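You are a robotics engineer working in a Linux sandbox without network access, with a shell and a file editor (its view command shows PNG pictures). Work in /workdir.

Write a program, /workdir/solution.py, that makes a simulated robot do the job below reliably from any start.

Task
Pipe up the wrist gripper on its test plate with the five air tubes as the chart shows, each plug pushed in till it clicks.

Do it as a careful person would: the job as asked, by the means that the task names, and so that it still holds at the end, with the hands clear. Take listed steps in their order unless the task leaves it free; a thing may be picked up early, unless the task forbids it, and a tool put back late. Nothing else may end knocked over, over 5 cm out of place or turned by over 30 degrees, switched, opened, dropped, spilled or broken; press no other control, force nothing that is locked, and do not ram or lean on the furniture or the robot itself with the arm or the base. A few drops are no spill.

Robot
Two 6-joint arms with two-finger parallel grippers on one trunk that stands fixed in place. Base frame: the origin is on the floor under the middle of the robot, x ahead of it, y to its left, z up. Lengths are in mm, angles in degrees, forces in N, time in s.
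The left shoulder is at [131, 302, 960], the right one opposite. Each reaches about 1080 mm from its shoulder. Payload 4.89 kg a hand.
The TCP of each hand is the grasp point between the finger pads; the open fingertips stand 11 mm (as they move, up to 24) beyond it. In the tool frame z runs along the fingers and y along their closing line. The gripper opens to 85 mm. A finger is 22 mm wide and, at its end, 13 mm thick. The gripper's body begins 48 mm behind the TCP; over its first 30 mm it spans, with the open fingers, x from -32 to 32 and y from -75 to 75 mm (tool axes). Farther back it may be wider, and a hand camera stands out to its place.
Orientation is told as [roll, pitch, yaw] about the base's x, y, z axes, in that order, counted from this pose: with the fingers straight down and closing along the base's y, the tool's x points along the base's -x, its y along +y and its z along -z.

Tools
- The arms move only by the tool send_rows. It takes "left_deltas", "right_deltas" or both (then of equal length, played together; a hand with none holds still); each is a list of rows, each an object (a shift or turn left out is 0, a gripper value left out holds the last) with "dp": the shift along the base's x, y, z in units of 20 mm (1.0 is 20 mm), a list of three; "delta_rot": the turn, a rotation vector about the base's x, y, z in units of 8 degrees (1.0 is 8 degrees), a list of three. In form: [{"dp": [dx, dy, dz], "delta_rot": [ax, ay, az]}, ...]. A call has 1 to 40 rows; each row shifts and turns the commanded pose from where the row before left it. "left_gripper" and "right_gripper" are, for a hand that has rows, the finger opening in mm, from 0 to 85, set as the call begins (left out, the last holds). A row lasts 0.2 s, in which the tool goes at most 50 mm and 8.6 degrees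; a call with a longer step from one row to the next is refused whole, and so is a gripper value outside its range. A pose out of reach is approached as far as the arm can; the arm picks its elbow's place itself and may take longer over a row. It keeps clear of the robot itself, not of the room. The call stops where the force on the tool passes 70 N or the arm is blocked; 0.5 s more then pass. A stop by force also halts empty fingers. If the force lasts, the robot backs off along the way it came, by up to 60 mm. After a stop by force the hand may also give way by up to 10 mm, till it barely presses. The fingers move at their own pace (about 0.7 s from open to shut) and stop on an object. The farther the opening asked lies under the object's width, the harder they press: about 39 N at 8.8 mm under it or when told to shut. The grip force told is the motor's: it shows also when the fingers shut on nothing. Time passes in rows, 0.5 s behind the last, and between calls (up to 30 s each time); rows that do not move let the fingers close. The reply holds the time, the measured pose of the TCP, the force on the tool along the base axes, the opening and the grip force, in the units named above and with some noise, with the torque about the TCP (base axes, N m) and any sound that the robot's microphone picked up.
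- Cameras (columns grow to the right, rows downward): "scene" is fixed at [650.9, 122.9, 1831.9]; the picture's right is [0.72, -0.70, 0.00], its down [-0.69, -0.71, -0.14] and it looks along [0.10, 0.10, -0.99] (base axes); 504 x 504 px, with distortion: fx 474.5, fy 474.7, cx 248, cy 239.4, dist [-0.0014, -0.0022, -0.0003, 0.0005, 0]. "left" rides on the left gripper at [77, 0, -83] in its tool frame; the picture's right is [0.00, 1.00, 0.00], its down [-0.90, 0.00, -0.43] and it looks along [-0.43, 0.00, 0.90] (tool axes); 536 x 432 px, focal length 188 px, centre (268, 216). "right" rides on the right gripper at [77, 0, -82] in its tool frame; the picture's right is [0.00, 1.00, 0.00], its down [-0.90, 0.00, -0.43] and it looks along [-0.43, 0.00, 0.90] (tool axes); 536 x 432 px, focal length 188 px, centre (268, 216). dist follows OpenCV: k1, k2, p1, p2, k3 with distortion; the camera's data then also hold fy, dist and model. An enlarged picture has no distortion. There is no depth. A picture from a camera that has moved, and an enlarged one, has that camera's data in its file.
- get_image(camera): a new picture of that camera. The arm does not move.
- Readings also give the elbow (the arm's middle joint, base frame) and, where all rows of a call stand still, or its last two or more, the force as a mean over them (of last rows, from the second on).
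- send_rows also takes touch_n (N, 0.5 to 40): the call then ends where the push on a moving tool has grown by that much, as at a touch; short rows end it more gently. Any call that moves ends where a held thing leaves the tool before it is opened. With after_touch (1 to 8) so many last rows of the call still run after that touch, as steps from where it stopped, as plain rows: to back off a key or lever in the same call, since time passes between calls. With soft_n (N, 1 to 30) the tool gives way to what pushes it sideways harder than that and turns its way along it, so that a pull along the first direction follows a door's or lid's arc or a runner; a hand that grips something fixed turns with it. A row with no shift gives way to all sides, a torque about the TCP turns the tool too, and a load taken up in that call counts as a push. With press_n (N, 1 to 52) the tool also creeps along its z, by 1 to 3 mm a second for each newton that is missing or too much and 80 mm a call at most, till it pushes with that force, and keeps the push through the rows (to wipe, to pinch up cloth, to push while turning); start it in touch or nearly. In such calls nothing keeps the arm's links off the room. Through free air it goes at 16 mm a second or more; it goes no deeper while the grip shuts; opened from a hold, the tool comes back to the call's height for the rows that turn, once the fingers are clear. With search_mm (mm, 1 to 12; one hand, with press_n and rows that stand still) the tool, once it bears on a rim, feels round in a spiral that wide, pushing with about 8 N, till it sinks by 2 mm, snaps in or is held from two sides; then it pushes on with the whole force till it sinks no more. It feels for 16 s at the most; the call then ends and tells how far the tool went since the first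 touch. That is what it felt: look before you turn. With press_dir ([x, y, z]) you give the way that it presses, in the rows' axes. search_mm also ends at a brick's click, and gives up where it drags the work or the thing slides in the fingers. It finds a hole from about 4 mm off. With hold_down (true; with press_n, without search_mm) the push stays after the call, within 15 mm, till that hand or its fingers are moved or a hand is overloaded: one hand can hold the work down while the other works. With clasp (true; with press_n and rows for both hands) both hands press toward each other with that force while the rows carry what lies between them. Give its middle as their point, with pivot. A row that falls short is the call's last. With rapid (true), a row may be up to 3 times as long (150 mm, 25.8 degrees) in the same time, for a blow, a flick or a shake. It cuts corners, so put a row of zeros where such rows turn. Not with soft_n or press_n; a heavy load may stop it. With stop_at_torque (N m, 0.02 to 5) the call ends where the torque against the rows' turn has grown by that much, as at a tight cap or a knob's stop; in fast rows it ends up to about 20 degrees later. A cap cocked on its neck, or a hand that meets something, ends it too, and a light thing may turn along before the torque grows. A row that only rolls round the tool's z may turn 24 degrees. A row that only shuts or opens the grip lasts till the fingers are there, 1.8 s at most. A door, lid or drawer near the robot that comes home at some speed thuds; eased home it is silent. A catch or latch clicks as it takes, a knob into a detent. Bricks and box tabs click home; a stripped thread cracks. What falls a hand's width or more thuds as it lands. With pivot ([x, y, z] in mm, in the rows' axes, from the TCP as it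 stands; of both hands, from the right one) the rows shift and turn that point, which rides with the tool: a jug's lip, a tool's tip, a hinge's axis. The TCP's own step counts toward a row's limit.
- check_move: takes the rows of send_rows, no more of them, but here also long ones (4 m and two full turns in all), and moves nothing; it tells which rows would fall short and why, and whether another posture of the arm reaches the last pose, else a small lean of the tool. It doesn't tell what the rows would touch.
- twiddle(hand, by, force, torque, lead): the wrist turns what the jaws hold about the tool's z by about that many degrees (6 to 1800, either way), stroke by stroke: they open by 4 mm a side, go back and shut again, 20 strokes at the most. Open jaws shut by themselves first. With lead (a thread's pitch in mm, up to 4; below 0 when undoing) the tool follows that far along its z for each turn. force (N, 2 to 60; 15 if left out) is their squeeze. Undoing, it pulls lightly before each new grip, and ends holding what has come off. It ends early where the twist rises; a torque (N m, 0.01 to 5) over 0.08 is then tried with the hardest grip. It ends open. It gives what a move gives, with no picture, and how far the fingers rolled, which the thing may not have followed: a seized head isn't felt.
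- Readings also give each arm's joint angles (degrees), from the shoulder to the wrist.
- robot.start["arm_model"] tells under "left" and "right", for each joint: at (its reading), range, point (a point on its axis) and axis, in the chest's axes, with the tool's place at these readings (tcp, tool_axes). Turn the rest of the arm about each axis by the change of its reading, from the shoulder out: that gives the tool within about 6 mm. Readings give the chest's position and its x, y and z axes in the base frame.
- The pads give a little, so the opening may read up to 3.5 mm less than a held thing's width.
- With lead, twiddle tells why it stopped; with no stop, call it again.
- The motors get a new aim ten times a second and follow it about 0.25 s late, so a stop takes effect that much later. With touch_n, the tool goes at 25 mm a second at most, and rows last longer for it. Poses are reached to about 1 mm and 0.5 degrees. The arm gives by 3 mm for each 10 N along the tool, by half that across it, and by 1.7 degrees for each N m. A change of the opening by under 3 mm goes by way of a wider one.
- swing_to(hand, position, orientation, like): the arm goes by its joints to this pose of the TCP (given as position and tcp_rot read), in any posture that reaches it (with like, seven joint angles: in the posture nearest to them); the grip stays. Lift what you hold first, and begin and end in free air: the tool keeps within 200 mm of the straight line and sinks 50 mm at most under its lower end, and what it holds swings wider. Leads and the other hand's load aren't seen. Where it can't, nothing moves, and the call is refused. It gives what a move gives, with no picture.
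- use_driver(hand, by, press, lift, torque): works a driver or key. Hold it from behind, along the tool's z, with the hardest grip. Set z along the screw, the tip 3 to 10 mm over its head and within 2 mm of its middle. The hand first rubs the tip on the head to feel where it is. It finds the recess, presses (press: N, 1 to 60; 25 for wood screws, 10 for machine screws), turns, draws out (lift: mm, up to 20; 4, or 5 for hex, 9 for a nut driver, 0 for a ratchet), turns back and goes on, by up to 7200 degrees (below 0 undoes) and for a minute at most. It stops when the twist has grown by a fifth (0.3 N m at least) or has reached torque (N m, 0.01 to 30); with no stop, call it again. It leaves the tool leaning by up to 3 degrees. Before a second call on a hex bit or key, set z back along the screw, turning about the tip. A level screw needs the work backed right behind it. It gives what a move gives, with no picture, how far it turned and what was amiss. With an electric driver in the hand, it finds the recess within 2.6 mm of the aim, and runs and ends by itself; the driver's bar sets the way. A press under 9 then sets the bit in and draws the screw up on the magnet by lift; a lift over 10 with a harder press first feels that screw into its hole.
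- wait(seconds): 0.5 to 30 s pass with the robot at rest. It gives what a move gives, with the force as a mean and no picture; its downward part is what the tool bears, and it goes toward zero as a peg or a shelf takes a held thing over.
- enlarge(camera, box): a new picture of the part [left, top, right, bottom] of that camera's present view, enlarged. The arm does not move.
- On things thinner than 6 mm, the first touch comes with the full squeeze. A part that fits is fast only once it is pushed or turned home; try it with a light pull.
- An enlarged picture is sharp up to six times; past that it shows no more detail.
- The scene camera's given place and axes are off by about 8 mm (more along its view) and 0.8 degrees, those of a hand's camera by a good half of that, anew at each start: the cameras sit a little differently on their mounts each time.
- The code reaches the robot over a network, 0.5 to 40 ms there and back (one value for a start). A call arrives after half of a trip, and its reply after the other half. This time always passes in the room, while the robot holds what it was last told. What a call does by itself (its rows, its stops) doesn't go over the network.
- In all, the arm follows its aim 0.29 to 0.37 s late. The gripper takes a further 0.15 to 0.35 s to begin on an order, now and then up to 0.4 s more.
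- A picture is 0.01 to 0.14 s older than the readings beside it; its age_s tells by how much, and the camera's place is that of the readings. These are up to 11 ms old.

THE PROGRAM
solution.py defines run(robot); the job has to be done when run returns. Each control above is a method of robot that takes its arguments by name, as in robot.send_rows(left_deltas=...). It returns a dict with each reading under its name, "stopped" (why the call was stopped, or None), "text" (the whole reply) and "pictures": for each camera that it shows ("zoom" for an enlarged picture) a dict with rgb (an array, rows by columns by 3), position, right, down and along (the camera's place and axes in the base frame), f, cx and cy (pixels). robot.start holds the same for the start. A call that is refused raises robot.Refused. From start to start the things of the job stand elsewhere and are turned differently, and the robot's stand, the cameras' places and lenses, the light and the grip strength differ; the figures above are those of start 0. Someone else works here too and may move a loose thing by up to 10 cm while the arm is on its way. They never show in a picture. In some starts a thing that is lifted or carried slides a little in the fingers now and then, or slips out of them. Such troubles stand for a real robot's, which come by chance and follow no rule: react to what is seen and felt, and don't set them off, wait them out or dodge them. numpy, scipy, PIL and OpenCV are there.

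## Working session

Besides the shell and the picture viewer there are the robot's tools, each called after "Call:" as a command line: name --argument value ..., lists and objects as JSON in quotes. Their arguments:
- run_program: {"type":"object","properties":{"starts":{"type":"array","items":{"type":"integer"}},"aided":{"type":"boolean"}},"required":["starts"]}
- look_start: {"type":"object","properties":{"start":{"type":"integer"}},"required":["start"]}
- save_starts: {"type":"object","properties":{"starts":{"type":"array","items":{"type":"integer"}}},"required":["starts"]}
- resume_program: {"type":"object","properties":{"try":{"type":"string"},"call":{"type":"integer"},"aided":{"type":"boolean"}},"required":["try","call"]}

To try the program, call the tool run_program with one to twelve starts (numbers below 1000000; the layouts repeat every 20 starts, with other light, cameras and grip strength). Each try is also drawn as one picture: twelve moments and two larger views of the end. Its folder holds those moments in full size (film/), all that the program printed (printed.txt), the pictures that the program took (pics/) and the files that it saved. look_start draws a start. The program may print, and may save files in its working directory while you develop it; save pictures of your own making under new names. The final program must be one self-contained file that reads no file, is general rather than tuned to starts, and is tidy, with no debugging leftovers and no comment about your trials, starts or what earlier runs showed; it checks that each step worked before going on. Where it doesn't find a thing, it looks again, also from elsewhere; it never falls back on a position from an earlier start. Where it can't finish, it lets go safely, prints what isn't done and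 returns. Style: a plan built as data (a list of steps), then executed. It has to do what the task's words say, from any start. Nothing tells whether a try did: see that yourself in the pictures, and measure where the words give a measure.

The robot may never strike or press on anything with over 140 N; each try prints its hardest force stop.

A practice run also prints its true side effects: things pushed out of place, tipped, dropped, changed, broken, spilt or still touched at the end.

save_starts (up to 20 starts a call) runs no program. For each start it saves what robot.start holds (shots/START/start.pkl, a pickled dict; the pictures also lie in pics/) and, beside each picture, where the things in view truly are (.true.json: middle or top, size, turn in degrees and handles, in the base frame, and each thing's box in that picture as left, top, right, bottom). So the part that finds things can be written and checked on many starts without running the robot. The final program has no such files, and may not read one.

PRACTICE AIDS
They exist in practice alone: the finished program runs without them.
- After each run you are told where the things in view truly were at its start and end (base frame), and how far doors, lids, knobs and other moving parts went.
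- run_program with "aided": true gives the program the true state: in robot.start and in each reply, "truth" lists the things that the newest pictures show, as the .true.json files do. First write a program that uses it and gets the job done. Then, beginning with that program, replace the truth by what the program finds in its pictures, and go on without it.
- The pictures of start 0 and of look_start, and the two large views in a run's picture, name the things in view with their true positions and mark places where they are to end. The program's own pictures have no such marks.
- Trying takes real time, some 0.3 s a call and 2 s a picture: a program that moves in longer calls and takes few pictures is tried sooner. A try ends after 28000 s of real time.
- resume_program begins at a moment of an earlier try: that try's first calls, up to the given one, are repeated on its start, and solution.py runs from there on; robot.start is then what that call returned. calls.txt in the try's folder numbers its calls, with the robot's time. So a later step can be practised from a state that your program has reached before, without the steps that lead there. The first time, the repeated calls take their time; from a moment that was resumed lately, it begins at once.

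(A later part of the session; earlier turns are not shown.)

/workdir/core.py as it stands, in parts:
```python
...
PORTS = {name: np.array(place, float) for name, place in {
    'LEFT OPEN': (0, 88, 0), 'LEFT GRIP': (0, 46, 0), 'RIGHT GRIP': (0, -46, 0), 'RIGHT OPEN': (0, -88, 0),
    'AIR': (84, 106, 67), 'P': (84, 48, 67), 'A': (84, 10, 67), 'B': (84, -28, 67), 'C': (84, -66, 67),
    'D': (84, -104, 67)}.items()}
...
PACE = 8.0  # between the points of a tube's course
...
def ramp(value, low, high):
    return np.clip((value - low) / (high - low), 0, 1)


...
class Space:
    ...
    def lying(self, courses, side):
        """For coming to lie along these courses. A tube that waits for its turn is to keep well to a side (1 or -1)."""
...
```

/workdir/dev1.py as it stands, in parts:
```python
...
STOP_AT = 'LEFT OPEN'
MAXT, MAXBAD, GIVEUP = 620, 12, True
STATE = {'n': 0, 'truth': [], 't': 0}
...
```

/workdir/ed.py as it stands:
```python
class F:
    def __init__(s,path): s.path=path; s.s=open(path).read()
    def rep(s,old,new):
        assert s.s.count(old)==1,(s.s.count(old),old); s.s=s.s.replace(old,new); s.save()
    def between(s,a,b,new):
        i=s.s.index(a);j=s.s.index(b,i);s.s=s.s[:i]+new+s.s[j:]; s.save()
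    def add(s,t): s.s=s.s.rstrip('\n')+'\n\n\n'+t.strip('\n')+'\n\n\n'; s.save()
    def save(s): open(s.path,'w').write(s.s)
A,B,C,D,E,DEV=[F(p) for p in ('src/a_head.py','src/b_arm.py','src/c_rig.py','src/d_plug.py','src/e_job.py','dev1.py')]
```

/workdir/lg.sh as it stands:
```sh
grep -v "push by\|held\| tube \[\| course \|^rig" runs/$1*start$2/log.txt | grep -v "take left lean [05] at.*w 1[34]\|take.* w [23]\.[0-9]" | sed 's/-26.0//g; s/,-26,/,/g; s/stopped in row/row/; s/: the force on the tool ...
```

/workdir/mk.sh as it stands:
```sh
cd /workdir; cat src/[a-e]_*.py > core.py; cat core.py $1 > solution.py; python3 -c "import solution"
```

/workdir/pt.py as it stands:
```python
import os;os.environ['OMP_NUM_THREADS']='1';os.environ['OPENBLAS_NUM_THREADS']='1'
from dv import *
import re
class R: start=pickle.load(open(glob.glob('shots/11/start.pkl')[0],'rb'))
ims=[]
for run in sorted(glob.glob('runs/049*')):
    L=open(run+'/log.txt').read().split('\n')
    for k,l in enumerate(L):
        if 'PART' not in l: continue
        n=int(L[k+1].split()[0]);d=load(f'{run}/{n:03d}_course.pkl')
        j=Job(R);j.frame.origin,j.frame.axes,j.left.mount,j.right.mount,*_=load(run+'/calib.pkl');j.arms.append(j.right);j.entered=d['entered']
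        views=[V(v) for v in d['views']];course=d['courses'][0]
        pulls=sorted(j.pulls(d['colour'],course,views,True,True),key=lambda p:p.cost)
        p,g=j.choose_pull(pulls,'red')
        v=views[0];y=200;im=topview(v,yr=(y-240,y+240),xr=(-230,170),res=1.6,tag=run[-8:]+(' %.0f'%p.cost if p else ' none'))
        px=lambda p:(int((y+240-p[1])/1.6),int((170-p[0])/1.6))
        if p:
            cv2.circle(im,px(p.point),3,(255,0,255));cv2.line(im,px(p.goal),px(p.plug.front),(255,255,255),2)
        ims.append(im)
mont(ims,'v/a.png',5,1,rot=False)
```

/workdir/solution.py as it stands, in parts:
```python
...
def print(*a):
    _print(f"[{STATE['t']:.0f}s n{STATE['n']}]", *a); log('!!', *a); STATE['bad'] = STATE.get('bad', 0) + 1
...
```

View /workdir/v/a.png

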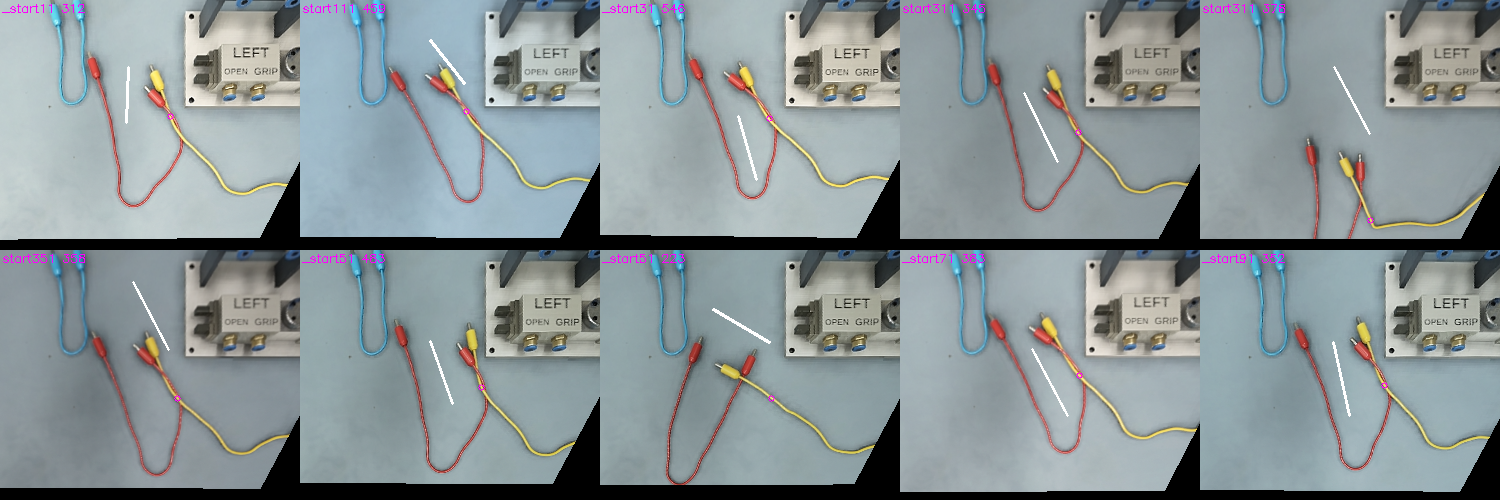

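```bash
cd /workdir && python3 - <<'EOF'
from ed import *
E.between("        after = np.linspace(goals + PACE * indices[:, None] * ahead","        anchor, leash = PORTS",'''        after = np.linspace(goals + PACE * indices[:, None] * ahead, goals, 9, axis=1)
        whole = np.concatenate([after, np.linspace(goals, course[-1], 16, axis=1)], 1)
        pinch_costs = pinch_costs + np.abs(PACE * np.arange(len(course)) - 140) + 600 * ramp(space.room(course), 16, 4)
        costs = (pinch_costs[indices] + 0.2 * np.linalg.norm(shifts, axis=1) + 0.6 * np.abs(twists)
                 + space.lying(after, side) + 300 * ramp(space.room(whole).min(1), 25, 8))
''')
EOF
cat src/[a-e]_*.py > core.py; time python3 pt.py
```

```text
real	0m12.118s
user	0m11.560s
sys	0m0.276s
```

View /workdir/v/a.png

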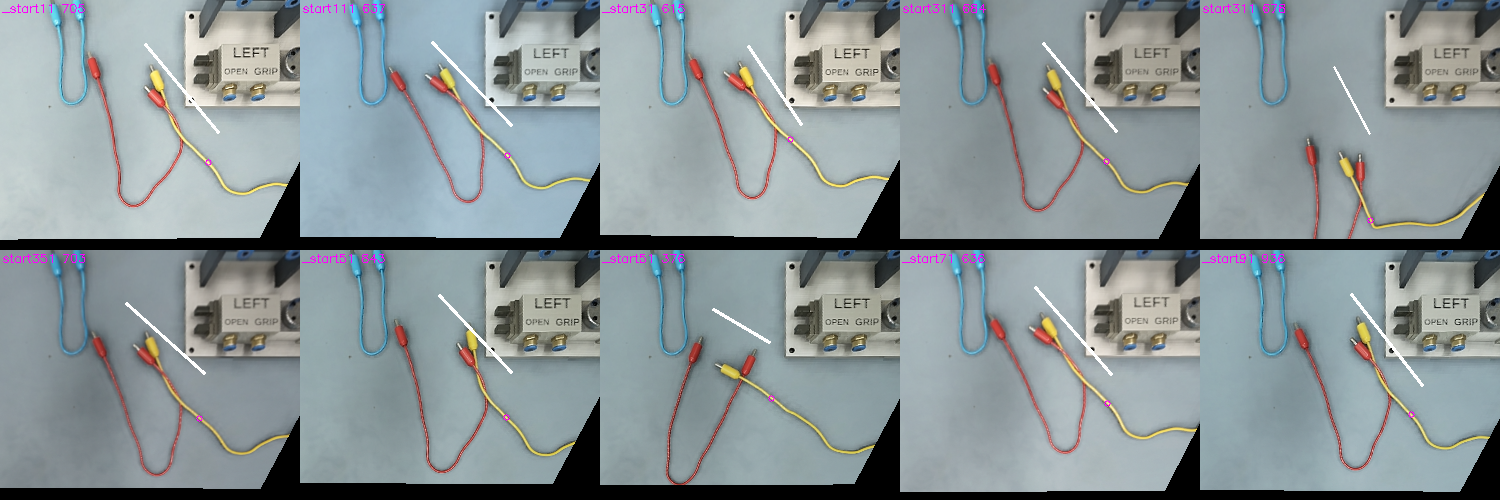

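```bash
cd /workdir && sed -i 's/MAXT, MAXBAD, GIVEUP = 620/MAXT, MAXBAD, GIVEUP = 800/' dev1.py && sh mk.sh dev1.py; rm -f log.txt
```

```text
(no output)
```

Call:
run_program --starts '[11,91,131,151,331,371,0,20,40,60,200,300]' --aided true

```text
start 11: the program ran to its end; ended at 433 s after 253 calls; force stops 0; side effects: none; picture: runs/050_start11/film.png
truly, at the start (base frame, mm): blue air tube middle [882.0, 504.0, 743.0]; blue tube plug middle [965.0, 532.0, 747.0], turned -76.0 degrees; blue tube plug middle [974.0, 495.0, 747.0], turned -76.0 degrees; red air tube middle [776.0, 456.0, 743.0]; red tube plug middle [901.0, 478.0, 747.0], turned -89.0 degrees; red tube plug middle [900.0, 440.0, 747.0], turned -92.0 degrees; yellow air tube middle [832.0, 428.0, 744.0]; yellow tube plug middle [954.0, 401.0, 747.0], turned -111.0 degrees; yellow tube plug middle [939.0, 361.0, 747.0], turned -116.0 degrees; green air tube middle [668.0, -58.0, 743.0]; green tube plug middle [774.0, 18.0, 747.0], turned -63.0 degrees; green tube plug middle [791.0, -16.0, 747.0], turned -63.0 degrees; black air tube middle [796.0, -44.0, 743.0]; black tube plug middle [928.0, -23.0, 747.0], turned -88.0 degrees; black tube plug middle [929.0, -61.0, 747.0], turned -88.0 degrees; white element middle [725.0, -265.0, 776.0], turned -90.0 degrees
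truly, at the end (base frame, mm): blue air tube middle [882.0, 504.0, 743.0]; blue tube plug middle [965.0, 532.0, 747.0], turned -76.0 degrees; blue tube plug middle [974.0, 495.0, 747.0], turned -76.0 degrees; red air tube middle [666.0, 279.0, 750.0]; red tube plug middle [656.0, 484.0, 747.0], turned -13.0 degrees; red tube plug middle [808.0, 134.0, 773.0], turned -91.0 degrees; yellow air tube middle [767.0, 182.0, 782.0]; yellow tube plug middle [892.0, 152.0, 840.0], turned -90.0 degrees; yellow tube plug middle [808.0, 92.0, 773.0], turned -91.0 degrees; green air tube middle [668.0, -58.0, 743.0]; green tube plug middle [774.0, 18.0, 747.0], turned -63.0 degrees; green tube plug middle [791.0, -16.0, 747.0], turned -63.0 degrees; black air tube middle [796.0, -44.0, 743.0]; black tube plug middle [928.0, -23.0, 747.0], turned -88.0 degrees; black tube plug middle [929.0, -61.0, 747.0], turned -88.0 degrees; star knob middle [745.0, -380.0, 887.0], turned -90.0 degrees
ABORT
clicked 3 heard 3 real 620 cpu 38

start 91: the program ran to its end; ended at 410 s after 262 calls; force stops 0; side effects: none; picture: runs/050_start91/film.png
truly, at the start (base frame, mm): blue air tube middle [882.0, 504.0, 743.0]; blue tube plug middle [965.0, 532.0, 747.0], turned -76.0 degrees; blue tube plug middle [974.0, 495.0, 747.0], turned -76.0 degrees; red air tube middle [776.0, 456.0, 743.0]; red tube plug middle [901.0, 478.0, 747.0], turned -89.0 degrees; red tube plug middle [900.0, 440.0, 747.0], turned -92.0 degrees; yellow air tube middle [832.0, 428.0, 744.0]; yellow tube plug middle [954.0, 401.0, 747.0], turned -111.0 degrees; yellow tube plug middle [939.0, 361.0, 747.0], turned -116.0 degrees; green air tube middle [668.0, -58.0, 743.0]; green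 tube plug middle [774.0, 18.0, 747.0], turned -63.0 degrees; green tube plug middle [791.0, -16.0, 747.0], turned -63.0 degrees; black air tube middle [796.0, -44.0, 743.0]; black tube plug middle [928.0, -23.0, 747.0], turned -88.0 degrees; black tube plug middle [929.0, -61.0, 747.0], turned -88.0 degrees; knurled collet nut middle [680.0, 704.0, 753.0], turned 180.0 degrees
truly, at the end (base frame, mm): blue air tube middle [882.0, 504.0, 743.0]; blue tube plug middle [965.0, 532.0, 747.0], turned -76.0 degrees; blue tube plug middle [974.0, 495.0, 747.0], turned -76.0 degrees; red air tube middle [702.0, 251.0, 749.0]; red tube plug middle [789.0, 411.0, 747.0], turned -39.0 degrees; red tube plug middle [808.0, 134.0, 773.0], turned -90.0 degrees; yellow air tube middle [766.0, 184.0, 781.0]; yellow tube plug middle [892.0, 152.0, 840.0], turned -90.0 degrees; yellow tube plug middle [808.0, 92.0, 773.0], turned -90.0 degrees; green air tube middle [668.0, -58.0, 743.0]; green tube plug middle [774.0, 18.0, 747.0], turned -63.0 degrees; green tube plug middle [791.0, -16.0, 747.0], turned -63.0 degrees; black air tube middle [796.0, -44.0, 743.0]; black tube plug middle [928.0, -23.0, 747.0], turned -88.0 degrees; black tube plug middle [929.0, -61.0, 747.0], turned -88.0 degrees; star knob middle [745.0, -380.0, 887.0], turned -90.0 degrees
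ABORT
clicked 3 heard 3 real 586 cpu 35

start 131: the program ran to its end; ended at 335 s after 203 calls; force stops 0; side effects: none; picture: runs/050_start131/film.png
truly, at the start (base frame, mm): blue air tube middle [882.0, 504.0, 743.0]; blue tube plug middle [965.0, 532.0, 747.0], turned -76.0 degrees; blue tube plug middle [974.0, 495.0, 747.0], turned -76.0 degrees; red air tube middle [776.0, 456.0, 743.0]; red tube plug middle [901.0, 478.0, 747.0], turned -89.0 degrees; red tube plug middle [900.0, 440.0, 747.0], turned -92.0 degrees; yellow air tube middle [832.0, 428.0, 744.0]; yellow tube plug middle [954.0, 401.0, 747.0], turned -111.0 degrees; yellow tube plug middle [939.0, 361.0, 747.0], turned -116.0 degrees; green air tube middle [668.0, -58.0, 743.0]; green tube plug middle [774.0, 18.0, 747.0], turned -63.0 degrees; green tube plug middle [791.0, -16.0, 747.0], turned -63.0 degrees; black air tube middle [796.0, -44.0, 743.0]; black tube plug middle [928.0, -23.0, 747.0], turned -88.0 degrees; black tube plug middle [929.0, -61.0, 747.0], turned -88.0 degrees; white element middle [725.0, -265.0, 776.0], turned -90.0 degrees
truly, at the end (base frame, mm): blue air tube middle [882.0, 504.0, 743.0]; blue tube plug middle [965.0, 532.0, 747.0], turned -76.0 degrees; blue tube plug middle [974.0, 495.0, 747.0], turned -76.0 degrees; red air tube middle [675.0, 235.0, 750.0]; red tube plug middle [723.0, 410.0, 747.0], turned -27.0 degrees; red tube plug middle [808.0, 134.0, 773.0], turned -90.0 degrees; yellow air tube middle [755.0, 174.0, 779.0]; yellow tube plug middle [892.0, 152.0, 840.0], turned -90.0 degrees; yellow tube plug middle [808.0, 92.0, 773.0], turned -91.0 degrees; green air tube middle [668.0, -58.0, 743.0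]; green tube plug middle [774.0, 18.0, 747.0], turned -63.0 degrees; green tube plug middle [791.0, -16.0, 747.0], turned -63.0 degrees; black air tube middle [796.0, -44.0, 743.0]; black tube plug middle [928.0, -23.0, 747.0], turned -88.0 degrees; black tube plug middle [929.0, -61.0, 747.0], turned -88.0 degrees; star knob middle [745.0, -380.0, 887.0], turned -90.0 degrees
[156s n9] Taking the red tube: the hand does not get at the plug.
ABORT
clicked 3 heard 3 real 478 cpu 26

start 151: the program ran to its end; ended at 333 s after 200 calls; force stops 0; side effects: none; picture: runs/050_start151/film.png
truly, at the start (base frame, mm): blue air tube middle [881.0, 504.0, 743.0]; blue tube plug middle [965.0, 532.0, 747.0], turned -76.0 degrees; blue tube plug middle [974.0, 495.0, 747.0], turned -76.0 degrees; red air tube middle [776.0, 456.0, 743.0]; red tube plug middle [901.0, 479.0, 747.0], turned -89.0 degrees; red tube plug middle [900.0, 441.0, 747.0], turned -92.0 degrees; yellow air tube middle [832.0, 429.0, 744.0]; yellow tube plug middle [954.0, 401.0, 747.0], turned -111.0 degrees; yellow tube plug middle [939.0, 361.0, 747.0], turned -116.0 degrees; green air tube middle [668.0, -57.0, 743.0]; green tube plug middle [774.0, 18.0, 747.0], turned -63.0 degrees; green tube plug middle [791.0, -16.0, 747.0], turned -63.0 degrees; black air tube middle [796.0, -44.0, 743.0]; black tube plug middle [928.0, -23.0, 747.0], turned -88.0 degrees; black tube plug middle [929.0, -61.0, 747.0], turned -88.0 degrees; knurled collet nut middle [680.0, 704.0, 753.0], turned 180.0 degrees
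truly, at the end (base frame, mm): blue air tube middle [881.0, 504.0, 743.0]; blue tube plug middle [965.0, 532.0, 747.0], turned -76.0 degrees; blue tube plug middle [974.0, 495.0, 747.0], turned -76.0 degrees; red air tube middle [691.0, 231.0, 749.0]; red tube plug middle [780.0, 379.0, 747.0], turned -42.0 degrees; red tube plug middle [808.0, 134.0, 773.0], turned -90.0 degrees; yellow air tube middle [751.0, 167.0, 778.0]; yellow tube plug middle [892.0, 152.0, 839.0], turned -91.0 degrees; yellow tube plug middle [808.0, 92.0, 773.0], turned -90.0 degrees; green air tube middle [668.0, -57.0, 743.0]; green tube plug middle [774.0, 18.0, 747.0], turned -63.0 degrees; green tube plug middle [791.0, -16.0, 747.0], turned -63.0 degrees; black air tube middle [796.0, -44.0, 743.0]; black tube plug middle [928.0, -23.0, 747.0], turned -88.0 degrees; black tube plug middle [929.0, -61.0, 747.0], turned -88.0 degrees; star knob middle [745.0, -380.0, 887.0], turned -90.0 degrees
ABORT
clicked 3 heard 3 real 531 cpu 27

start 331: the program ran to its end; ended at 379 s after 220 calls; force stops 0; side effects: none; picture: runs/050_start331/film.png
truly, at the start (base frame, mm): blue air tube middle [882.0, 504.0, 743.0]; blue tube plug middle [965.0, 532.0, 747.0], turned -76.0 degrees; blue tube plug middle [974.0, 495.0, 747.0], turned -76.0 degrees; red air tube middle [776.0, 456.0, 743.0]; red tube plug middle [901.0, 478.0, 747.0], turned -89.0 degrees; red tube plug middle [900.0, 440.0, 747.0], turned -92.0 degrees; yellow air tube middle [832.0, 428.0, 744.0]; yellow tube plug middle [954.0, 401.0, 747.0], turned -111.0 degrees; yellow tube plug middle [939.0, 361.0, 747.0], turned -116.0 degrees; green air tube middle [668.0, -58.0, 743.0]; green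 tube plug middle [774.0, 18.0, 747.0], turned -63.0 degrees; green tube plug middle [791.0, -16.0, 747.0], turned -63.0 degrees; black air tube middle [796.0, -44.0, 743.0]; black tube plug middle [928.0, -23.0, 747.0], turned -88.0 degrees; black tube plug middle [929.0, -61.0, 747.0], turned -88.0 degrees; white element middle [725.0, -265.0, 776.0], turned -90.0 degrees
truly, at the end (base frame, mm): blue air tube middle [882.0, 504.0, 743.0]; blue tube plug middle [965.0, 532.0, 747.0], turned -76.0 degrees; blue tube plug middle [974.0, 495.0, 747.0], turned -76.0 degrees; red air tube middle [697.0, 260.0, 749.0]; red tube plug middle [783.0, 418.0, 747.0], turned -45.0 degrees; red tube plug middle [808.0, 134.0, 773.0], turned -90.0 degrees; yellow air tube middle [758.0, 176.0, 780.0]; yellow tube plug middle [892.0, 152.0, 840.0], turned -90.0 degrees; yellow tube plug middle [808.0, 92.0, 773.0], turned -90.0 degrees; green air tube middle [668.0, -58.0, 743.0]; green tube plug middle [774.0, 18.0, 747.0], turned -63.0 degrees; green tube plug middle [791.0, -16.0, 747.0], turned -63.0 degrees; black air tube middle [796.0, -44.0, 743.0]; black tube plug middle [928.0, -23.0, 747.0], turned -88.0 degrees; black tube plug middle [929.0, -61.0, 747.0], turned -88.0 degrees; star knob middle [745.0, -380.0, 887.0], turned -90.0 degrees
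[151s n9] Taking the red tube: the fingers met something on the way down.
ABORT
clicked 3 heard 3 real 551 cpu 33

start 371: the program ran to its end; ended at 372 s after 226 calls; force stops 0; side effects: none; picture: runs/050_start371/film.png
truly, at the start (base frame, mm): blue air tube middle [882.0, 504.0, 743.0]; blue tube plug middle [965.0, 532.0, 747.0], turned -76.0 degrees; blue tube plug middle [974.0, 495.0, 747.0], turned -76.0 degrees; red air tube middle [776.0, 456.0, 743.0]; red tube plug middle [901.0, 478.0, 747.0], turned -89.0 degrees; red tube plug middle [900.0, 440.0, 747.0], turned -92.0 degrees; yellow air tube middle [832.0, 428.0, 744.0]; yellow tube plug middle [954.0, 401.0, 747.0], turned -111.0 degrees; yellow tube plug middle [939.0, 361.0, 747.0], turned -116.0 degrees; green air tube middle [668.0, -58.0, 743.0]; green tube plug middle [774.0, 18.0, 747.0], turned -63.0 degrees; green tube plug middle [791.0, -16.0, 747.0], turned -63.0 degrees; black air tube middle [796.0, -44.0, 743.0]; black tube plug middle [928.0, -23.0, 747.0], turned -88.0 degrees; black tube plug middle [929.0, -61.0, 747.0], turned -88.0 degrees; white element middle [725.0, -265.0, 776.0], turned -90.0 degrees
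truly, at the end (base frame, mm): blue air tube middle [882.0, 504.0, 743.0]; blue tube plug middle [965.0, 532.0, 747.0], turned -76.0 degrees; blue tube plug middle [974.0, 495.0, 747.0], turned -76.0 degrees; red air tube middle [686.0, 237.0, 750.0]; red tube plug middle [757.0, 400.0, 747.0], turned -35.0 degrees; red tube plug middle [808.0, 134.0, 773.0], turned -90.0 degrees; yellow air tube middle [765.0, 184.0, 780.0]; yellow tube plug middle [892.0, 152.0, 840.0], turned -90.0 degrees; yellow tube plug middle [808.0, 92.0, 773.0], turned -91.0 degrees; green air tube middle [668.0, -58.0, 743.0]; green tube plug middle [774.0, 18.0, 747.0], turned -63.0 degrees; green tube plug middle [791.0, -16.0, 747.0], turned -63.0 degrees; black air tube middle [796.0, -44.0, 743.0]; black tube plug middle [928.0, -23.0, 747.0], turned -88.0 degrees; black tube plug middle [929.0, -61.0, 747.0], turned -88.0 degrees; star knob middle [745.0, -380.0, 887.0], turned -90.0 degrees
ABORT
clicked 3 heard 3 real 520 cpu 30

start 0: the program ran to its end; ended at 515 s after 318 calls; force stops 0; side effects: none; picture: runs/050_start0/film.png
truly, at the start (base frame, mm): blue air tube middle [731.0, 520.0, 743.0]; blue tube plug middle [818.0, 548.0, 747.0], turned -84.0 degrees; blue tube plug middle [822.0, 510.0, 747.0], turned -84.0 degrees; red air tube middle [863.0, 475.0, 743.0]; red tube plug middle [988.0, 495.0, 747.0], turned -90.0 degrees; red tube plug middle [988.0, 457.0, 747.0], turned -90.0 degrees; yellow air tube middle [725.0, 432.0, 743.0]; yellow tube plug middle [847.0, 403.0, 747.0], turned -112.0 degrees; yellow tube plug middle [833.0, 368.0, 747.0], turned -112.0 degrees; green air tube middle [860.0, -14.0, 745.0]; green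 tube plug middle [981.0, 20.0, 747.0], turned -87.0 degrees; green tube plug middle [995.0, -23.0, 747.0], turned -87.0 degrees; black air tube middle [878.0, -55.0, 744.0]; black tube plug middle [1011.0, -96.0, 747.0], turned -114.0 degrees; black tube plug middle [986.0, -129.0, 747.0], turned -109.0 degrees; knurled collet nut middle [680.0, 704.0, 753.0], turned 180.0 degrees
truly, at the end (base frame, mm): blue air tube middle [731.0, 521.0, 743.0]; blue tube plug middle [818.0, 548.0, 747.0], turned -84.0 degrees; blue tube plug middle [822.0, 510.0, 747.0], turned -84.0 degrees; red air tube middle [685.0, 233.0, 748.0]; red tube plug middle [759.0, 391.0, 747.0], turned -37.0 degrees; red tube plug middle [808.0, 134.0, 773.0], turned -90.0 degrees; yellow air tube middle [753.0, 166.0, 776.0]; yellow tube plug middle [892.0, 152.0, 840.0], turned -90.0 degrees; yellow tube plug middle [808.0, 92.0, 773.0], turned -89.0 degrees; green air tube middle [742.0, 138.0, 776.0]; green tube plug middle [808.0, 226.0, 773.0], turned -90.0 degrees; green tube plug middle [892.0, 114.0, 840.0], turned -90.0 degrees; black air tube middle [723.0, -15.0, 744.0]; black tube plug middle [813.0, -124.0, 747.0], turned -149.0 degrees; black tube plug middle [732.0, -154.0, 747.0], turned -166.0 degrees; star knob middle [745.0, -380.0, 887.0], turned -90.0 degrees
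ABORT
clicked 5 heard 5 real 727 cpu 50

start 20: the program ran to its end; ended at 411 s after 253 calls; force stops 0; side effects: none; picture: runs/050_start20/film.png
truly, at the start (base frame, mm): blue air tube middle [732.0, 520.0, 743.0]; blue tube plug middle [818.0, 548.0, 747.0], turned -84.0 degrees; blue tube plug middle [822.0, 510.0, 747.0], turned -84.0 degrees; red air tube middle [864.0, 475.0, 743.0]; red tube plug middle [988.0, 495.0, 747.0], turned -90.0 degrees; red tube plug middle [988.0, 457.0, 747.0], turned -90.0 degrees; yellow air tube middle [725.0, 432.0, 743.0]; yellow tube plug middle [847.0, 403.0, 747.0], turned -112.0 degrees; yellow tube plug middle [833.0, 367.0, 747.0], turned -112.0 degrees; green air tube middle [860.0, -14.0, 745.0]; green tube plug middle [981.0, 19.0, 747.0], turned -87.0 degrees; green tube plug middle [995.0, -24.0, 747.0], turned -87.0 degrees; black air tube middle [878.0, -56.0, 744.0]; black tube plug middle [1011.0, -96.0, 747.0], turned -114.0 degrees; black tube plug middle [986.0, -130.0, 747.0], turned -109.0 degrees; star knob middle [745.0, -380.0, 887.0], turned -90.0 degrees
truly, at the end (base frame, mm): blue air tube middle [732.0, 521.0, 743.0]; blue tube plug middle [818.0, 548.0, 747.0], turned -84.0 degrees; blue tube plug middle [822.0, 510.0, 747.0], turned -84.0 degrees; red air tube middle [676.0, 185.0, 750.0]; red tube plug middle [743.0, 334.0, 747.0], turned -33.0 degrees; red tube plug middle [808.0, 134.0, 773.0], turned -90.0 degrees; yellow air tube middle [757.0, 167.0, 772.0]; yellow tube plug middle [892.0, 152.0, 840.0], turned -91.0 degrees; yellow tube plug middle [808.0, 92.0, 773.0], turned -90.0 degrees; green air tube middle [756.0, 138.0, 779.0];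 green tube plug middle [892.0, 114.0, 840.0], turned -90.0 degrees; green tube plug middle [808.0, 226.0, 773.0], turned -90.0 degrees; black air tube middle [725.0, 5.0, 743.0]; black tube plug middle [847.0, -77.0, 747.0], turned -129.0 degrees; black tube plug middle [736.0, -139.0, 747.0], turned -162.0 degrees; filter canister middle [745.0, -380.0, 827.0], turned -90.0 degrees
ABORT
clicked 5 heard 5 real 596 cpu 34

start 40: the program ran to its end; ended at 301 s after 194 calls; force stops 0; side effects: none; picture: runs/050_start40/film.png
truly, at the start (base frame, mm): blue air tube middle [732.0, 520.0, 743.0]; blue tube plug middle [818.0, 548.0, 747.0], turned -84.0 degrees; blue tube plug middle [822.0, 510.0, 747.0], turned -84.0 degrees; red air tube middle [864.0, 475.0, 743.0]; red tube plug middle [988.0, 495.0, 747.0], turned -90.0 degrees; red tube plug middle [988.0, 457.0, 747.0], turned -90.0 degrees; yellow air tube middle [725.0, 432.0, 743.0]; yellow tube plug middle [847.0, 403.0, 747.0], turned -112.0 degrees; yellow tube plug middle [833.0, 367.0, 747.0], turned -112.0 degrees; green air tube middle [860.0, -14.0, 745.0]; green tube plug middle [981.0, 19.0, 747.0], turned -87.0 degrees; green tube plug middle [995.0, -24.0, 747.0], turned -87.0 degrees; black air tube middle [878.0, -56.0, 744.0]; black tube plug middle [1011.0, -96.0, 747.0], turned -114.0 degrees; black tube plug middle [986.0, -130.0, 747.0], turned -109.0 degrees; star knob middle [745.0, -380.0, 887.0], turned -90.0 degrees
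truly, at the end (base frame, mm): blue air tube middle [732.0, 521.0, 743.0]; blue tube plug middle [818.0, 548.0, 747.0], turned -84.0 degrees; blue tube plug middle [822.0, 510.0, 747.0], turned -84.0 degrees; red air tube middle [684.0, 232.0, 748.0]; red tube plug middle [758.0, 391.0, 747.0], turned -37.0 degrees; red tube plug middle [808.0, 134.0, 773.0], turned -90.0 degrees; yellow air tube middle [755.0, 168.0, 775.0]; yellow tube plug middle [892.0, 152.0, 840.0], turned -90.0 degrees; yellow tube plug middle [808.0, 92.0, 773.0], turned -90.0 degrees; green air tube middle [747.0, 126.0, 776.0]; green tube plug middle [808.0, 226.0, 773.0], turned -90.0 degrees; green tube plug middle [892.0, 114.0, 840.0], turned -90.0 degrees; black air tube middle [776.0, -14.0, 744.0]; black tube plug middle [879.0, -99.0, 747.0], turned -135.0 degrees; black tube plug middle [864.0, -117.0, 747.0], turned -130.0 degrees; star knob middle [745.0, -380.0, 887.0], turned -90.0 degrees
ABORT
clicked 5 heard 5 real 463 cpu 22

start 60: the program ran to its end; ended at 424 s after 259 calls; force stops 0; side effects: none; picture: runs/050_start60/film.png
truly, at the start (base frame, mm): blue air tube middle [732.0, 520.0, 743.0]; blue tube plug middle [818.0, 548.0, 747.0], turned -84.0 degrees; blue tube plug middle [822.0, 510.0, 747.0], turned -84.0 degrees; red air tube middle [864.0, 475.0, 743.0]; red tube plug middle [988.0, 495.0, 747.0], turned -90.0 degrees; red tube plug middle [988.0, 457.0, 747.0], turned -90.0 degrees; yellow air tube middle [725.0, 432.0, 743.0]; yellow tube plug middle [847.0, 403.0, 747.0], turned -112.0 degrees; yellow tube plug middle [833.0, 367.0, 747.0], turned -112.0 degrees; green air tube middle [860.0, -14.0, 745.0];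 green tube plug middle [981.0, 19.0, 747.0], turned -87.0 degrees; green tube plug middle [995.0, -24.0, 747.0], turned -87.0 degrees; black air tube middle [878.0, -56.0, 744.0]; black tube plug middle [1011.0, -96.0, 747.0], turned -114.0 degrees; black tube plug middle [986.0, -130.0, 747.0], turned -109.0 degrees; star knob middle [745.0, -380.0, 887.0], turned -90.0 degrees
truly, at the end (base frame, mm): blue air tube middle [731.0, 529.0, 743.0]; blue tube plug middle [818.0, 548.0, 747.0], turned -88.0 degrees; blue tube plug middle [821.0, 511.0, 747.0], turned -91.0 degrees; red air tube middle [686.0, 231.0, 748.0]; red tube plug middle [764.0, 385.0, 747.0], turned -39.0 degrees; red tube plug middle [808.0, 134.0, 773.0], turned -90.0 degrees; yellow air tube middle [754.0, 168.0, 776.0]; yellow tube plug middle [892.0, 152.0, 840.0], turned -90.0 degrees; yellow tube plug middle [808.0, 92.0, 773.0], turned -90.0 degrees; green air tube middle [741.0, 144.0, 777.0]; green tube plug middle [808.0, 226.0, 773.0], turned -90.0 degrees; green tube plug middle [892.0, 114.0, 840.0], turned -90.0 degrees; black air tube middle [706.0, 4.0, 743.0]; black tube plug middle [792.0, -104.0, 747.0], turned -154.0 degrees; black tube plug middle [719.0, -137.0, 747.0], turned -162.0 degrees; star knob middle [745.0, -380.0, 887.0], turned -90.0 degrees
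ABORT
clicked 5 heard 5 real 593 cpu 35

start 200: the program ran to its end; ended at 522 s after 318 calls; force stops 0; side effects: none; picture: runs/050_start200/film.png
truly, at the start (base frame, mm): blue air tube middle [732.0, 520.0, 743.0]; blue tube plug middle [818.0, 548.0, 747.0], turned -84.0 degrees; blue tube plug middle [822.0, 510.0, 747.0], turned -84.0 degrees; red air tube middle [864.0, 475.0, 743.0]; red tube plug middle [988.0, 495.0, 747.0], turned -90.0 degrees; red tube plug middle [988.0, 457.0, 747.0], turned -90.0 degrees; yellow air tube middle [725.0, 432.0, 743.0]; yellow tube plug middle [847.0, 403.0, 747.0], turned -112.0 degrees; yellow tube plug middle [833.0, 367.0, 747.0], turned -112.0 degrees; green air tube middle [860.0, -14.0, 745.0]; green tube plug middle [981.0, 19.0, 747.0], turned -87.0 degrees; green tube plug middle [995.0, -24.0, 747.0], turned -87.0 degrees; black air tube middle [878.0, -56.0, 744.0]; black tube plug middle [1011.0, -96.0, 747.0], turned -114.0 degrees; black tube plug middle [986.0, -130.0, 747.0], turned -109.0 degrees; white element middle [725.0, -265.0, 776.0], turned -90.0 degrees
truly, at the end (base frame, mm): blue air tube middle [732.0, 521.0, 743.0]; blue tube plug middle [818.0, 548.0, 747.0], turned -84.0 degrees; blue tube plug middle [822.0, 510.0, 747.0], turned -84.0 degrees; red air tube middle [686.0, 233.0, 749.0]; red tube plug middle [762.0, 390.0, 747.0], turned -38.0 degrees; red tube plug middle [808.0, 134.0, 773.0], turned -90.0 degrees; yellow air tube middle [755.0, 167.0, 776.0]; yellow tube plug middle [892.0, 152.0, 840.0], turned -90.0 degrees; yellow tube plug middle [808.0, 92.0, 773.0], turned -90.0 degrees; green air tube middle [738.0, 148.0, 775.0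]; green tube plug middle [808.0, 226.0, 773.0], turned -90.0 degrees; green tube plug middle [892.0, 114.0, 840.0], turned -90.0 degrees; black air tube middle [717.0, 6.0, 744.0]; black tube plug middle [798.0, -107.0, 747.0], turned -146.0 degrees; black tube plug middle [759.0, -118.0, 747.0], turned -149.0 degrees; star knob middle [745.0, -380.0, 887.0], turned -90.0 degrees
ABORT
clicked 5 heard 5 real 788 cpu 45

start 300: the program ran to its end; ended at 509 s after 307 calls; force stops 0; side effects: none; picture: runs/050_start300/film.png
truly, at the start (base frame, mm): blue air tube middle [732.0, 520.0, 743.0]; blue tube plug middle [818.0, 548.0, 747.0], turned -84.0 degrees; blue tube plug middle [822.0, 510.0, 747.0], turned -84.0 degrees; red air tube middle [864.0, 475.0, 743.0]; red tube plug middle [988.0, 495.0, 747.0], turned -90.0 degrees; red tube plug middle [988.0, 457.0, 747.0], turned -90.0 degrees; yellow air tube middle [725.0, 432.0, 743.0]; yellow tube plug middle [847.0, 403.0, 747.0], turned -112.0 degrees; yellow tube plug middle [833.0, 367.0, 747.0], turned -112.0 degrees; green air tube middle [860.0, -14.0, 745.0]; green tube plug middle [981.0, 19.0, 747.0], turned -87.0 degrees; green tube plug middle [995.0, -24.0, 747.0], turned -87.0 degrees; black air tube middle [878.0, -56.0, 744.0]; black tube plug middle [1011.0, -96.0, 747.0], turned -114.0 degrees; black tube plug middle [986.0, -130.0, 747.0], turned -109.0 degrees; star knob middle [745.0, -380.0, 887.0], turned -90.0 degrees
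truly, at the end (base frame, mm): blue air tube middle [732.0, 521.0, 743.0]; blue tube plug middle [818.0, 548.0, 747.0], turned -84.0 degrees; blue tube plug middle [822.0, 510.0, 747.0], turned -84.0 degrees; red air tube middle [686.0, 233.0, 748.0]; red tube plug middle [764.0, 390.0, 747.0], turned -38.0 degrees; red tube plug middle [808.0, 134.0, 773.0], turned -90.0 degrees; yellow air tube middle [754.0, 166.0, 775.0]; yellow tube plug middle [892.0, 152.0, 840.0], turned -90.0 degrees; yellow tube plug middle [808.0, 92.0, 773.0], turned -90.0 degrees; green air tube middle [740.0, 145.0, 775.0]; green tube plug middle [808.0, 226.0, 773.0], turned -90.0 degrees; green tube plug middle [892.0, 114.0, 840.0], turned -90.0 degrees; black air tube middle [747.0, 8.0, 746.0]; black tube plug middle [827.0, -110.0, 747.0], turned -155.0 degrees; black tube plug middle [755.0, -126.0, 747.0], turned -167.0 degrees; star knob middle [745.0, -380.0, 887.0], turned -90.0 degrees
ABORT
clicked 5 heard 5 real 729 cpu 45
```

```bash
cd /workdir && sh mk.sh && awk 'length>120' solution.py | wc -l && python3 -c "import solution; print('ok')" && cp solution.py final_v2.txt && md5sum solution.py final_v1.txt && wc -l solution.py && diff final_v1.txt solution.py
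```

```text
0
ok
a24cc6415080f775ed9cf0b4abd5b314  solution.py
4be3e4cebbaf1161fe3e8b9ee6d8e35a  final_v1.txt
1625 solution.py
763c763
< DRAG_HEIGHT, OFF_RIG_HEIGHT, HOIST_HEIGHT = 15.0, 65.0, 285.0  # by so much a pinched tube is lifted
---
> DRAG_HEIGHT, OFF_RIG_HEIGHT, PART_HEIGHT, HOIST_HEIGHT = 15.0, 65.0, 170.0, 285.0  # how far a pinched tube is lifted
858a859,863
> def leashes(colour, indices):
>     """How far from its plugged-in end a tube may be taken by these points of its free course."""
>     return 0.9 * (TUBE_LENGTHS[colour] - PACE * (indices - PLUG_POINTS))
> 
> 
882c887
<             if within(plug.front, [HANDY_AREA])]
---
>             if np.isfinite(cost) and within(plug.front, [HANDY_AREA])]
1111a1117,1127
>     def hooked_tubes(self, colour, course, view):
>         """The free courses of this tube and of another one, if two of their ends lie crossed, plug beside plug."""
>         def ends(of, points):
>             return (points[:16], points[:-17:-1])[:self.loose_ends(of)]
> 
>         for other, theirs in self.courses_of(filter(self.loose_ends, other_colours(colour)), view).items():
>             gaps = [cdist(one, another) for one in ends(colour, course) for another in ends(other, theirs)]
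>             if any(gap[2, 2] < 42 and gap.min() < 7 for gap in gaps):
>                 return {colour: course, other: theirs}
>         return {}
> 
1142,1143c1158
<             leash = 0.9 * (TUBE_LENGTHS[colour] - PACE * (indices - PLUG_POINTS))
<             costs[np.linalg.norm(goals - anchor, axis=1) > leash] = np.inf
---
>             costs[np.linalg.norm(goals - anchor, axis=1) > leashes(colour, indices)] = np.inf
1154a1170,1187
>     def partings(self, colour, course, pinch_costs, space, side):
>         """Draws ways to lift a plugged-in tube so high that its free end hangs down and sheds a tube that is hooked
>         on, and rates them by where that end would come to lie."""
>         indices = self.random.integers(11, 25, 8000).clip(max=len(course) - 1)
>         shifts = self.random.uniform((-150, -150, 0), (150, 150, 0), (len(indices), 3))
>         goals, twists = course[indices] + shifts, self.random.uniform(-50, 50, len(indices))
>         ahead = heading(tube_yaws(course)[indices] + 180 + twists)
>         leads, lifts = 50 * ahead, 0 * goals + PART_HEIGHT * Z  # the hanging plug lands first and stays there
>         after = np.linspace(goals + PACE * indices[:, None] * ahead, goals, 9, axis=1)
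>         whole = np.concatenate([after, np.linspace(goals, course[-1], 16, axis=1)], 1)
>         pinch_costs = pinch_costs + np.abs(PACE * np.arange(len(course)) - 140) + 600 * ramp(space.room(course), 16, 4)
>         costs = (pinch_costs[indices] + 0.2 * np.linalg.norm(shifts, axis=1) + 0.6 * np.abs(twists)
>                  + space.lying(after, side) + 300 * ramp(space.room(whole).min(1), 25, 8))
>         anchor, leash = PORTS[self.ports_of(colour)[0]] - 30 * X, leashes(colour, indices)
>         for place in (course[indices], goals + leads):
>             costs[(np.linalg.norm(place + lifts - anchor, axis=1) > leash) | ~within(place, [WORK_AREA])] = np.inf
>         return list_pulls(colour, course, indices, goals, twists, after, costs, lifts, leads)
> 
1184c1217
<     def pulls(self, colour, course, views, waiting):
---
>     def pulls(self, colour, course, views, waiting, parting):
1195a1229,1230
>         if parting:
>             return self.partings(colour, course, pinch_costs, space, side)
1239c1274
<     def drag(self, wanted, courses, view, surcharge=lambda pull: 0):
---
>     def drag(self, wanted, courses, view, surcharge=lambda pull: 0, parting=False):
1244c1279
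<                  for pull in self.pulls(colour, raise_course(course, views, colour), views, colour != wanted)]
---
>                  for pull in self.pulls(colour, raise_course(course, views, colour), views, colour != wanted, parting)]
1310a1346,1350
>         hooked = self.hooked_tubes(colour, course, view) if covering or stuck else {}
>         plugged = {other: theirs for other, theirs in hooked.items() if self.ports_of(other)}
>         if plugged and self.drag(colour, plugged, view, parting=True):
>             return True
>         covering = {other: theirs for other, theirs in covering.items() if other not in hooked}  # they slide as one
```

```bash
cd /workdir && for s in 11 31 51 0 20; do echo "=== $s"; sh lg.sh 050 $s 130 2>/dev/null | tail -25; done; ls runs 2>/dev/null | tail -3; ls | head -80
```

```text
=== 11
 take left lean 0 at [-94.3 105.1 -8.9] err [ 0.7 -0.2 0.2] w 1.9 slack 3.5
 11 over (39,156,y0,s1.19) (33,279,y30,s1.07) | true (32,276,y25) (38,157,y1)
 covering ['yellow']
 pull 1714 red left cost 293 [-132.7 170.2 -31. ] -> [-181.9 358.9] twist -42 lift [ 0. 0. 15.] plug (-63,221,y-49)
 15 over (-9,278,y-30,s1.14) (-83,215,y-60,s1.09) | true (-10,277,y-34) (-82,215,y-57)
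 covering ['yellow']
 pull 1750 red left cost 355 [-145.2 305.9 -31. ] -> [-155.5 208.2] twist 17 lift [ 0. 0. 15.] plug (-57,144,y-32)
 19 over (-8,278,y-15,s1.03) (-53,167,y-15,s1.01) | true (-7,280,y-9) (-51,166,y-20)
 covering ['yellow']
 pull 1762 red left cost 60 [-138.8 203.8 -31. ] -> [-44.8 251.9] twist 4 lift [ 0. 0. 15.] plug (47,210,y-25)
 23 over (49,282,y-15,s1.17) (39,202,y-30,s1.06) | true (47,282,y-15) (38,204,y-28)
 covering ['yellow']
 HOOKED ['red', 'yellow']
 PART ['yellow']
 pull 1151 yellow left cost 285 [-56.9 175.5 -31. ] -> [-160.9 178.3] twist -32 lift [ 0. 0. 170.] plug (-26,198,-31,y8)
 26 over (49,282,y-15,s1.17) (39,204,y-15,s1.05) | true (47,282,y-15) (35,204,y-21)
 27 close (34.9,203.1,) y-21 p0.0 | true (34.7,203.6,-25.9) y-21 p0.0 crowd 0.000
yellow B t 355.4 call 202
 29 over (-27,70,y-30,s1.17) | true (-30,72,y-27)
 covering ['red']
 pull 1659 red left cost 133 [-104.8 140.6 -27. ] -> [-155.6 239.5] twist -6 lift [ 0. 0. 15.] plug (-32,295,y28)
 33 over (-30,72,y-30,s1.19) | true (-31,71,y-32)
 34 close (-31.4,71.6,) y-32 p0.0 | true (-31.1,71.3,-25.9) y-32 p0.0 crowd 0.000
green LEFT GRIP t 429.7 call 250
 36 over (-157,315,y75,s1.09) | true (-158,312,y77)
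=== 31
=== 51
=== 0
 covering ['black']
 pull 1212 green left cost 92 [ 19.3 -193. -31. ] -> [-161.2 -122.8] twist -42 lift [ 0. 0. 15.] plug (-36,-161,y-17)
 19 over (-26,-147,y-15,s1.10) (49,-213,y-15,s1.01) | true (-28,-146,y-13) (50,-211,y-9)
 covering ['black']
 pull 918 green left cost 69 [ -70.7 -135.9 -31. ] -> [-117.3 -98.8] twist -35 lift [ 0. 0. 15.] plug (-64,-126,y-29)
 take left lean 0 at [ -70.7 -135.9 -8.9] err [0.3 0.2 0. ] w 1.9 slack 1.5
 23 over (-51,-100,y0,s1.06) (49,-213,y-15,s1.00) | true (-51,-102,y-7) (50,-211,y-9)
 covering ['black']
 pull 931 green left cost 81 [-113.2 -97.5 -29. ] -> [-176. -77.] twist -35 lift [ 0. 0. 15.] plug (-107,-104,y-29)
 27 over (48,-211,y-15,s1.16) (-90,-79,y0,s1.02) | true (-89,-82,y-9) (44,-210,y-14)
 covering ['black']
 pull 1569 black left cost 38 [-104.2 -223.5 -31. ] -> [-155.9 -271.4] twist -14 lift [ 0. 0. 15.] plug (28,-272,y7)
 31 over (-89,-86,y15,s1.11) (-2,-190,y15,s1.04) | true (-87,-84,y17) (-2,-190,y11)
 32 close (-87.8,-84.3,) y17 p0.0 | true (-87.4,-84.3,) y17 p0.0 crowd 0.000
green C t 403.1 call 244
 34 over (70,-192,y-30,s1.12) | true (68,-192,y-34)
 pull 646 green left cost 277 [ -81.6 -111.7 -29. ] -> [ -28.6 -121.2] twist -21 lift [ 0. 0. 15.] plug (115,-233,y-43)
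 STOP 429.2 call 262 row 2 (left hand)
 37 over (117,-208,y-30,s1.06) | true (112,-208,y-37)
 pull 438 green left cost 266 [ -47. -118.8 -23. ] -> [ -67.8 -143.2] twist -41 lift [ 0. 0. 15.] plug (112,-220,y-26)
 40 over (87,-213,y-30,s1.12) | true (84,-214,y-35)
 41 close (84.0,-213.9,) y-35 p0.0 | true (84.2,-213.6,) y-35 p0.0 crowd 0.000
 take left lean 10 at [ 68.6 -203.1 -7. ] err [0.1 0.6 0.1] w 14.0 slack 3.1
black LEFT OPEN t 511.4 call 315
 43 over (-52,221,y60,s1.02) | true (-52,218,y53)
=== 20
 5 close (179.8,277.3,) y0 p0.0 | true (179.9,277.4,-25.9) y0 p0.0 crowd 0.000
yellow B t 147.4 call 93
 7 over (-29,174,y45,s0.78) | true (-26,179,y49)
 8 over | true (-26,179,y49)
 9 over (-25,178,y45,s0.98) | true (-26,179,y49)
 STRAY 
 10 close (-26.1,179.1,) y49 p0.0 | true (-25.7,179.1,-25.9) y49 p0.0 crowd 0.001
green LEFT GRIP t 199.5 call 129
 12 over (190,-204,y0,s1.11) (177,-160,y0,s1.09) | true (173,-160,y3) (188,-203,y3)
 covering ['black']
 pull 404 black right cost 80 [ 29.1 -251.7 -27. ] -> [-144.2 -329.2] twist -5 lift [ 0. 0. 15.] plug (97,-256,y3)
 16 over (120,-169,y15,s1.15) (118,-220,y15,s1.13) | true (119,-170,y14) (118,-221,y12)
 covering ['black']
 pull 1289 green left cost 95 [ 14.9 -194.4 -31. ] -> [-165.7 -124.2] twist -42 lift [ 0. 0. 15.] plug (-35,-165,y-20)
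 20 over (-35,-149,y-15,s1.08) (33,-204,y0,s1.01) | true (-34,-149,y-12) (34,-207,y-7)
 covering ['black']
 pull 921 green left cost 111 [ -95.6 -137.2 -31. ] -> [-175. -67.2] twist -34 lift [ 0. 0. 15.] plug (-97,-94,y-23)
 24 over (28,-205,y-15,s1.14) | true (-65,-70,y-1) (28,-205,y-15)
 25 close (28.8,-204.9,) y-15 p0.0 | true (28.3,-204.9,-25.9) y-15 p0.0 crowd 0.000
green C t 360.2 call 217
 27 over (-35,-12,y-15,s1.10) | true (-32,-15,y-21)
 28 over (-33,-13,y-15,s1.08) | true (-32,-15,y-21)
 29 close (-32.6,-15.5,) y-22 p0.0 | true (-32.2,-14.8,-25.9) y-21 p0.0 crowd 0.000
black LEFT OPEN t 407.6 call 250
 31 over (-71,159,y60,s1.13) | true (-69,161,y57)
050_start40
050_start60
050_start91
core.py
core_old.py
cov.py
cr.py
cr2.py
cr3.py
cr4.py
cross.pkl
dev1.py
devp.py
devr.py
devx.py
devy.py
devyy.py
devz.py
devzz.py
dv.py
e1.py
e2.py
e3.py
e4.py
e5.py
ed.py
fin.py
final_v1.txt
final_v2.txt
hk.py
last3.py
lay.py
lay2.py
lg.sh
lib0.py
lib1.py
m28.py
mk.sh
mont.py
ov.py
p1.py
p10.py
p11.py
p12.py
p13.py
p14.py
p15.py
p16.py
p17.py
p18.py
p19.py
p2.py
p3.py
p4.py
p5.py
p6.py
p7.py
p8.py
p9.py
ph.pkl
ph.py
ph2.py
ph3.py
pics
pt.py
q1.py
q2.py
q3.py
q4.py
q5.py
q6.py
q7.py
reg.py
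reg2.py
reg3.py
rod.py
rod2.py
rod3.py
rod4.py
rod5.py
rod6.py
runs
shots
```

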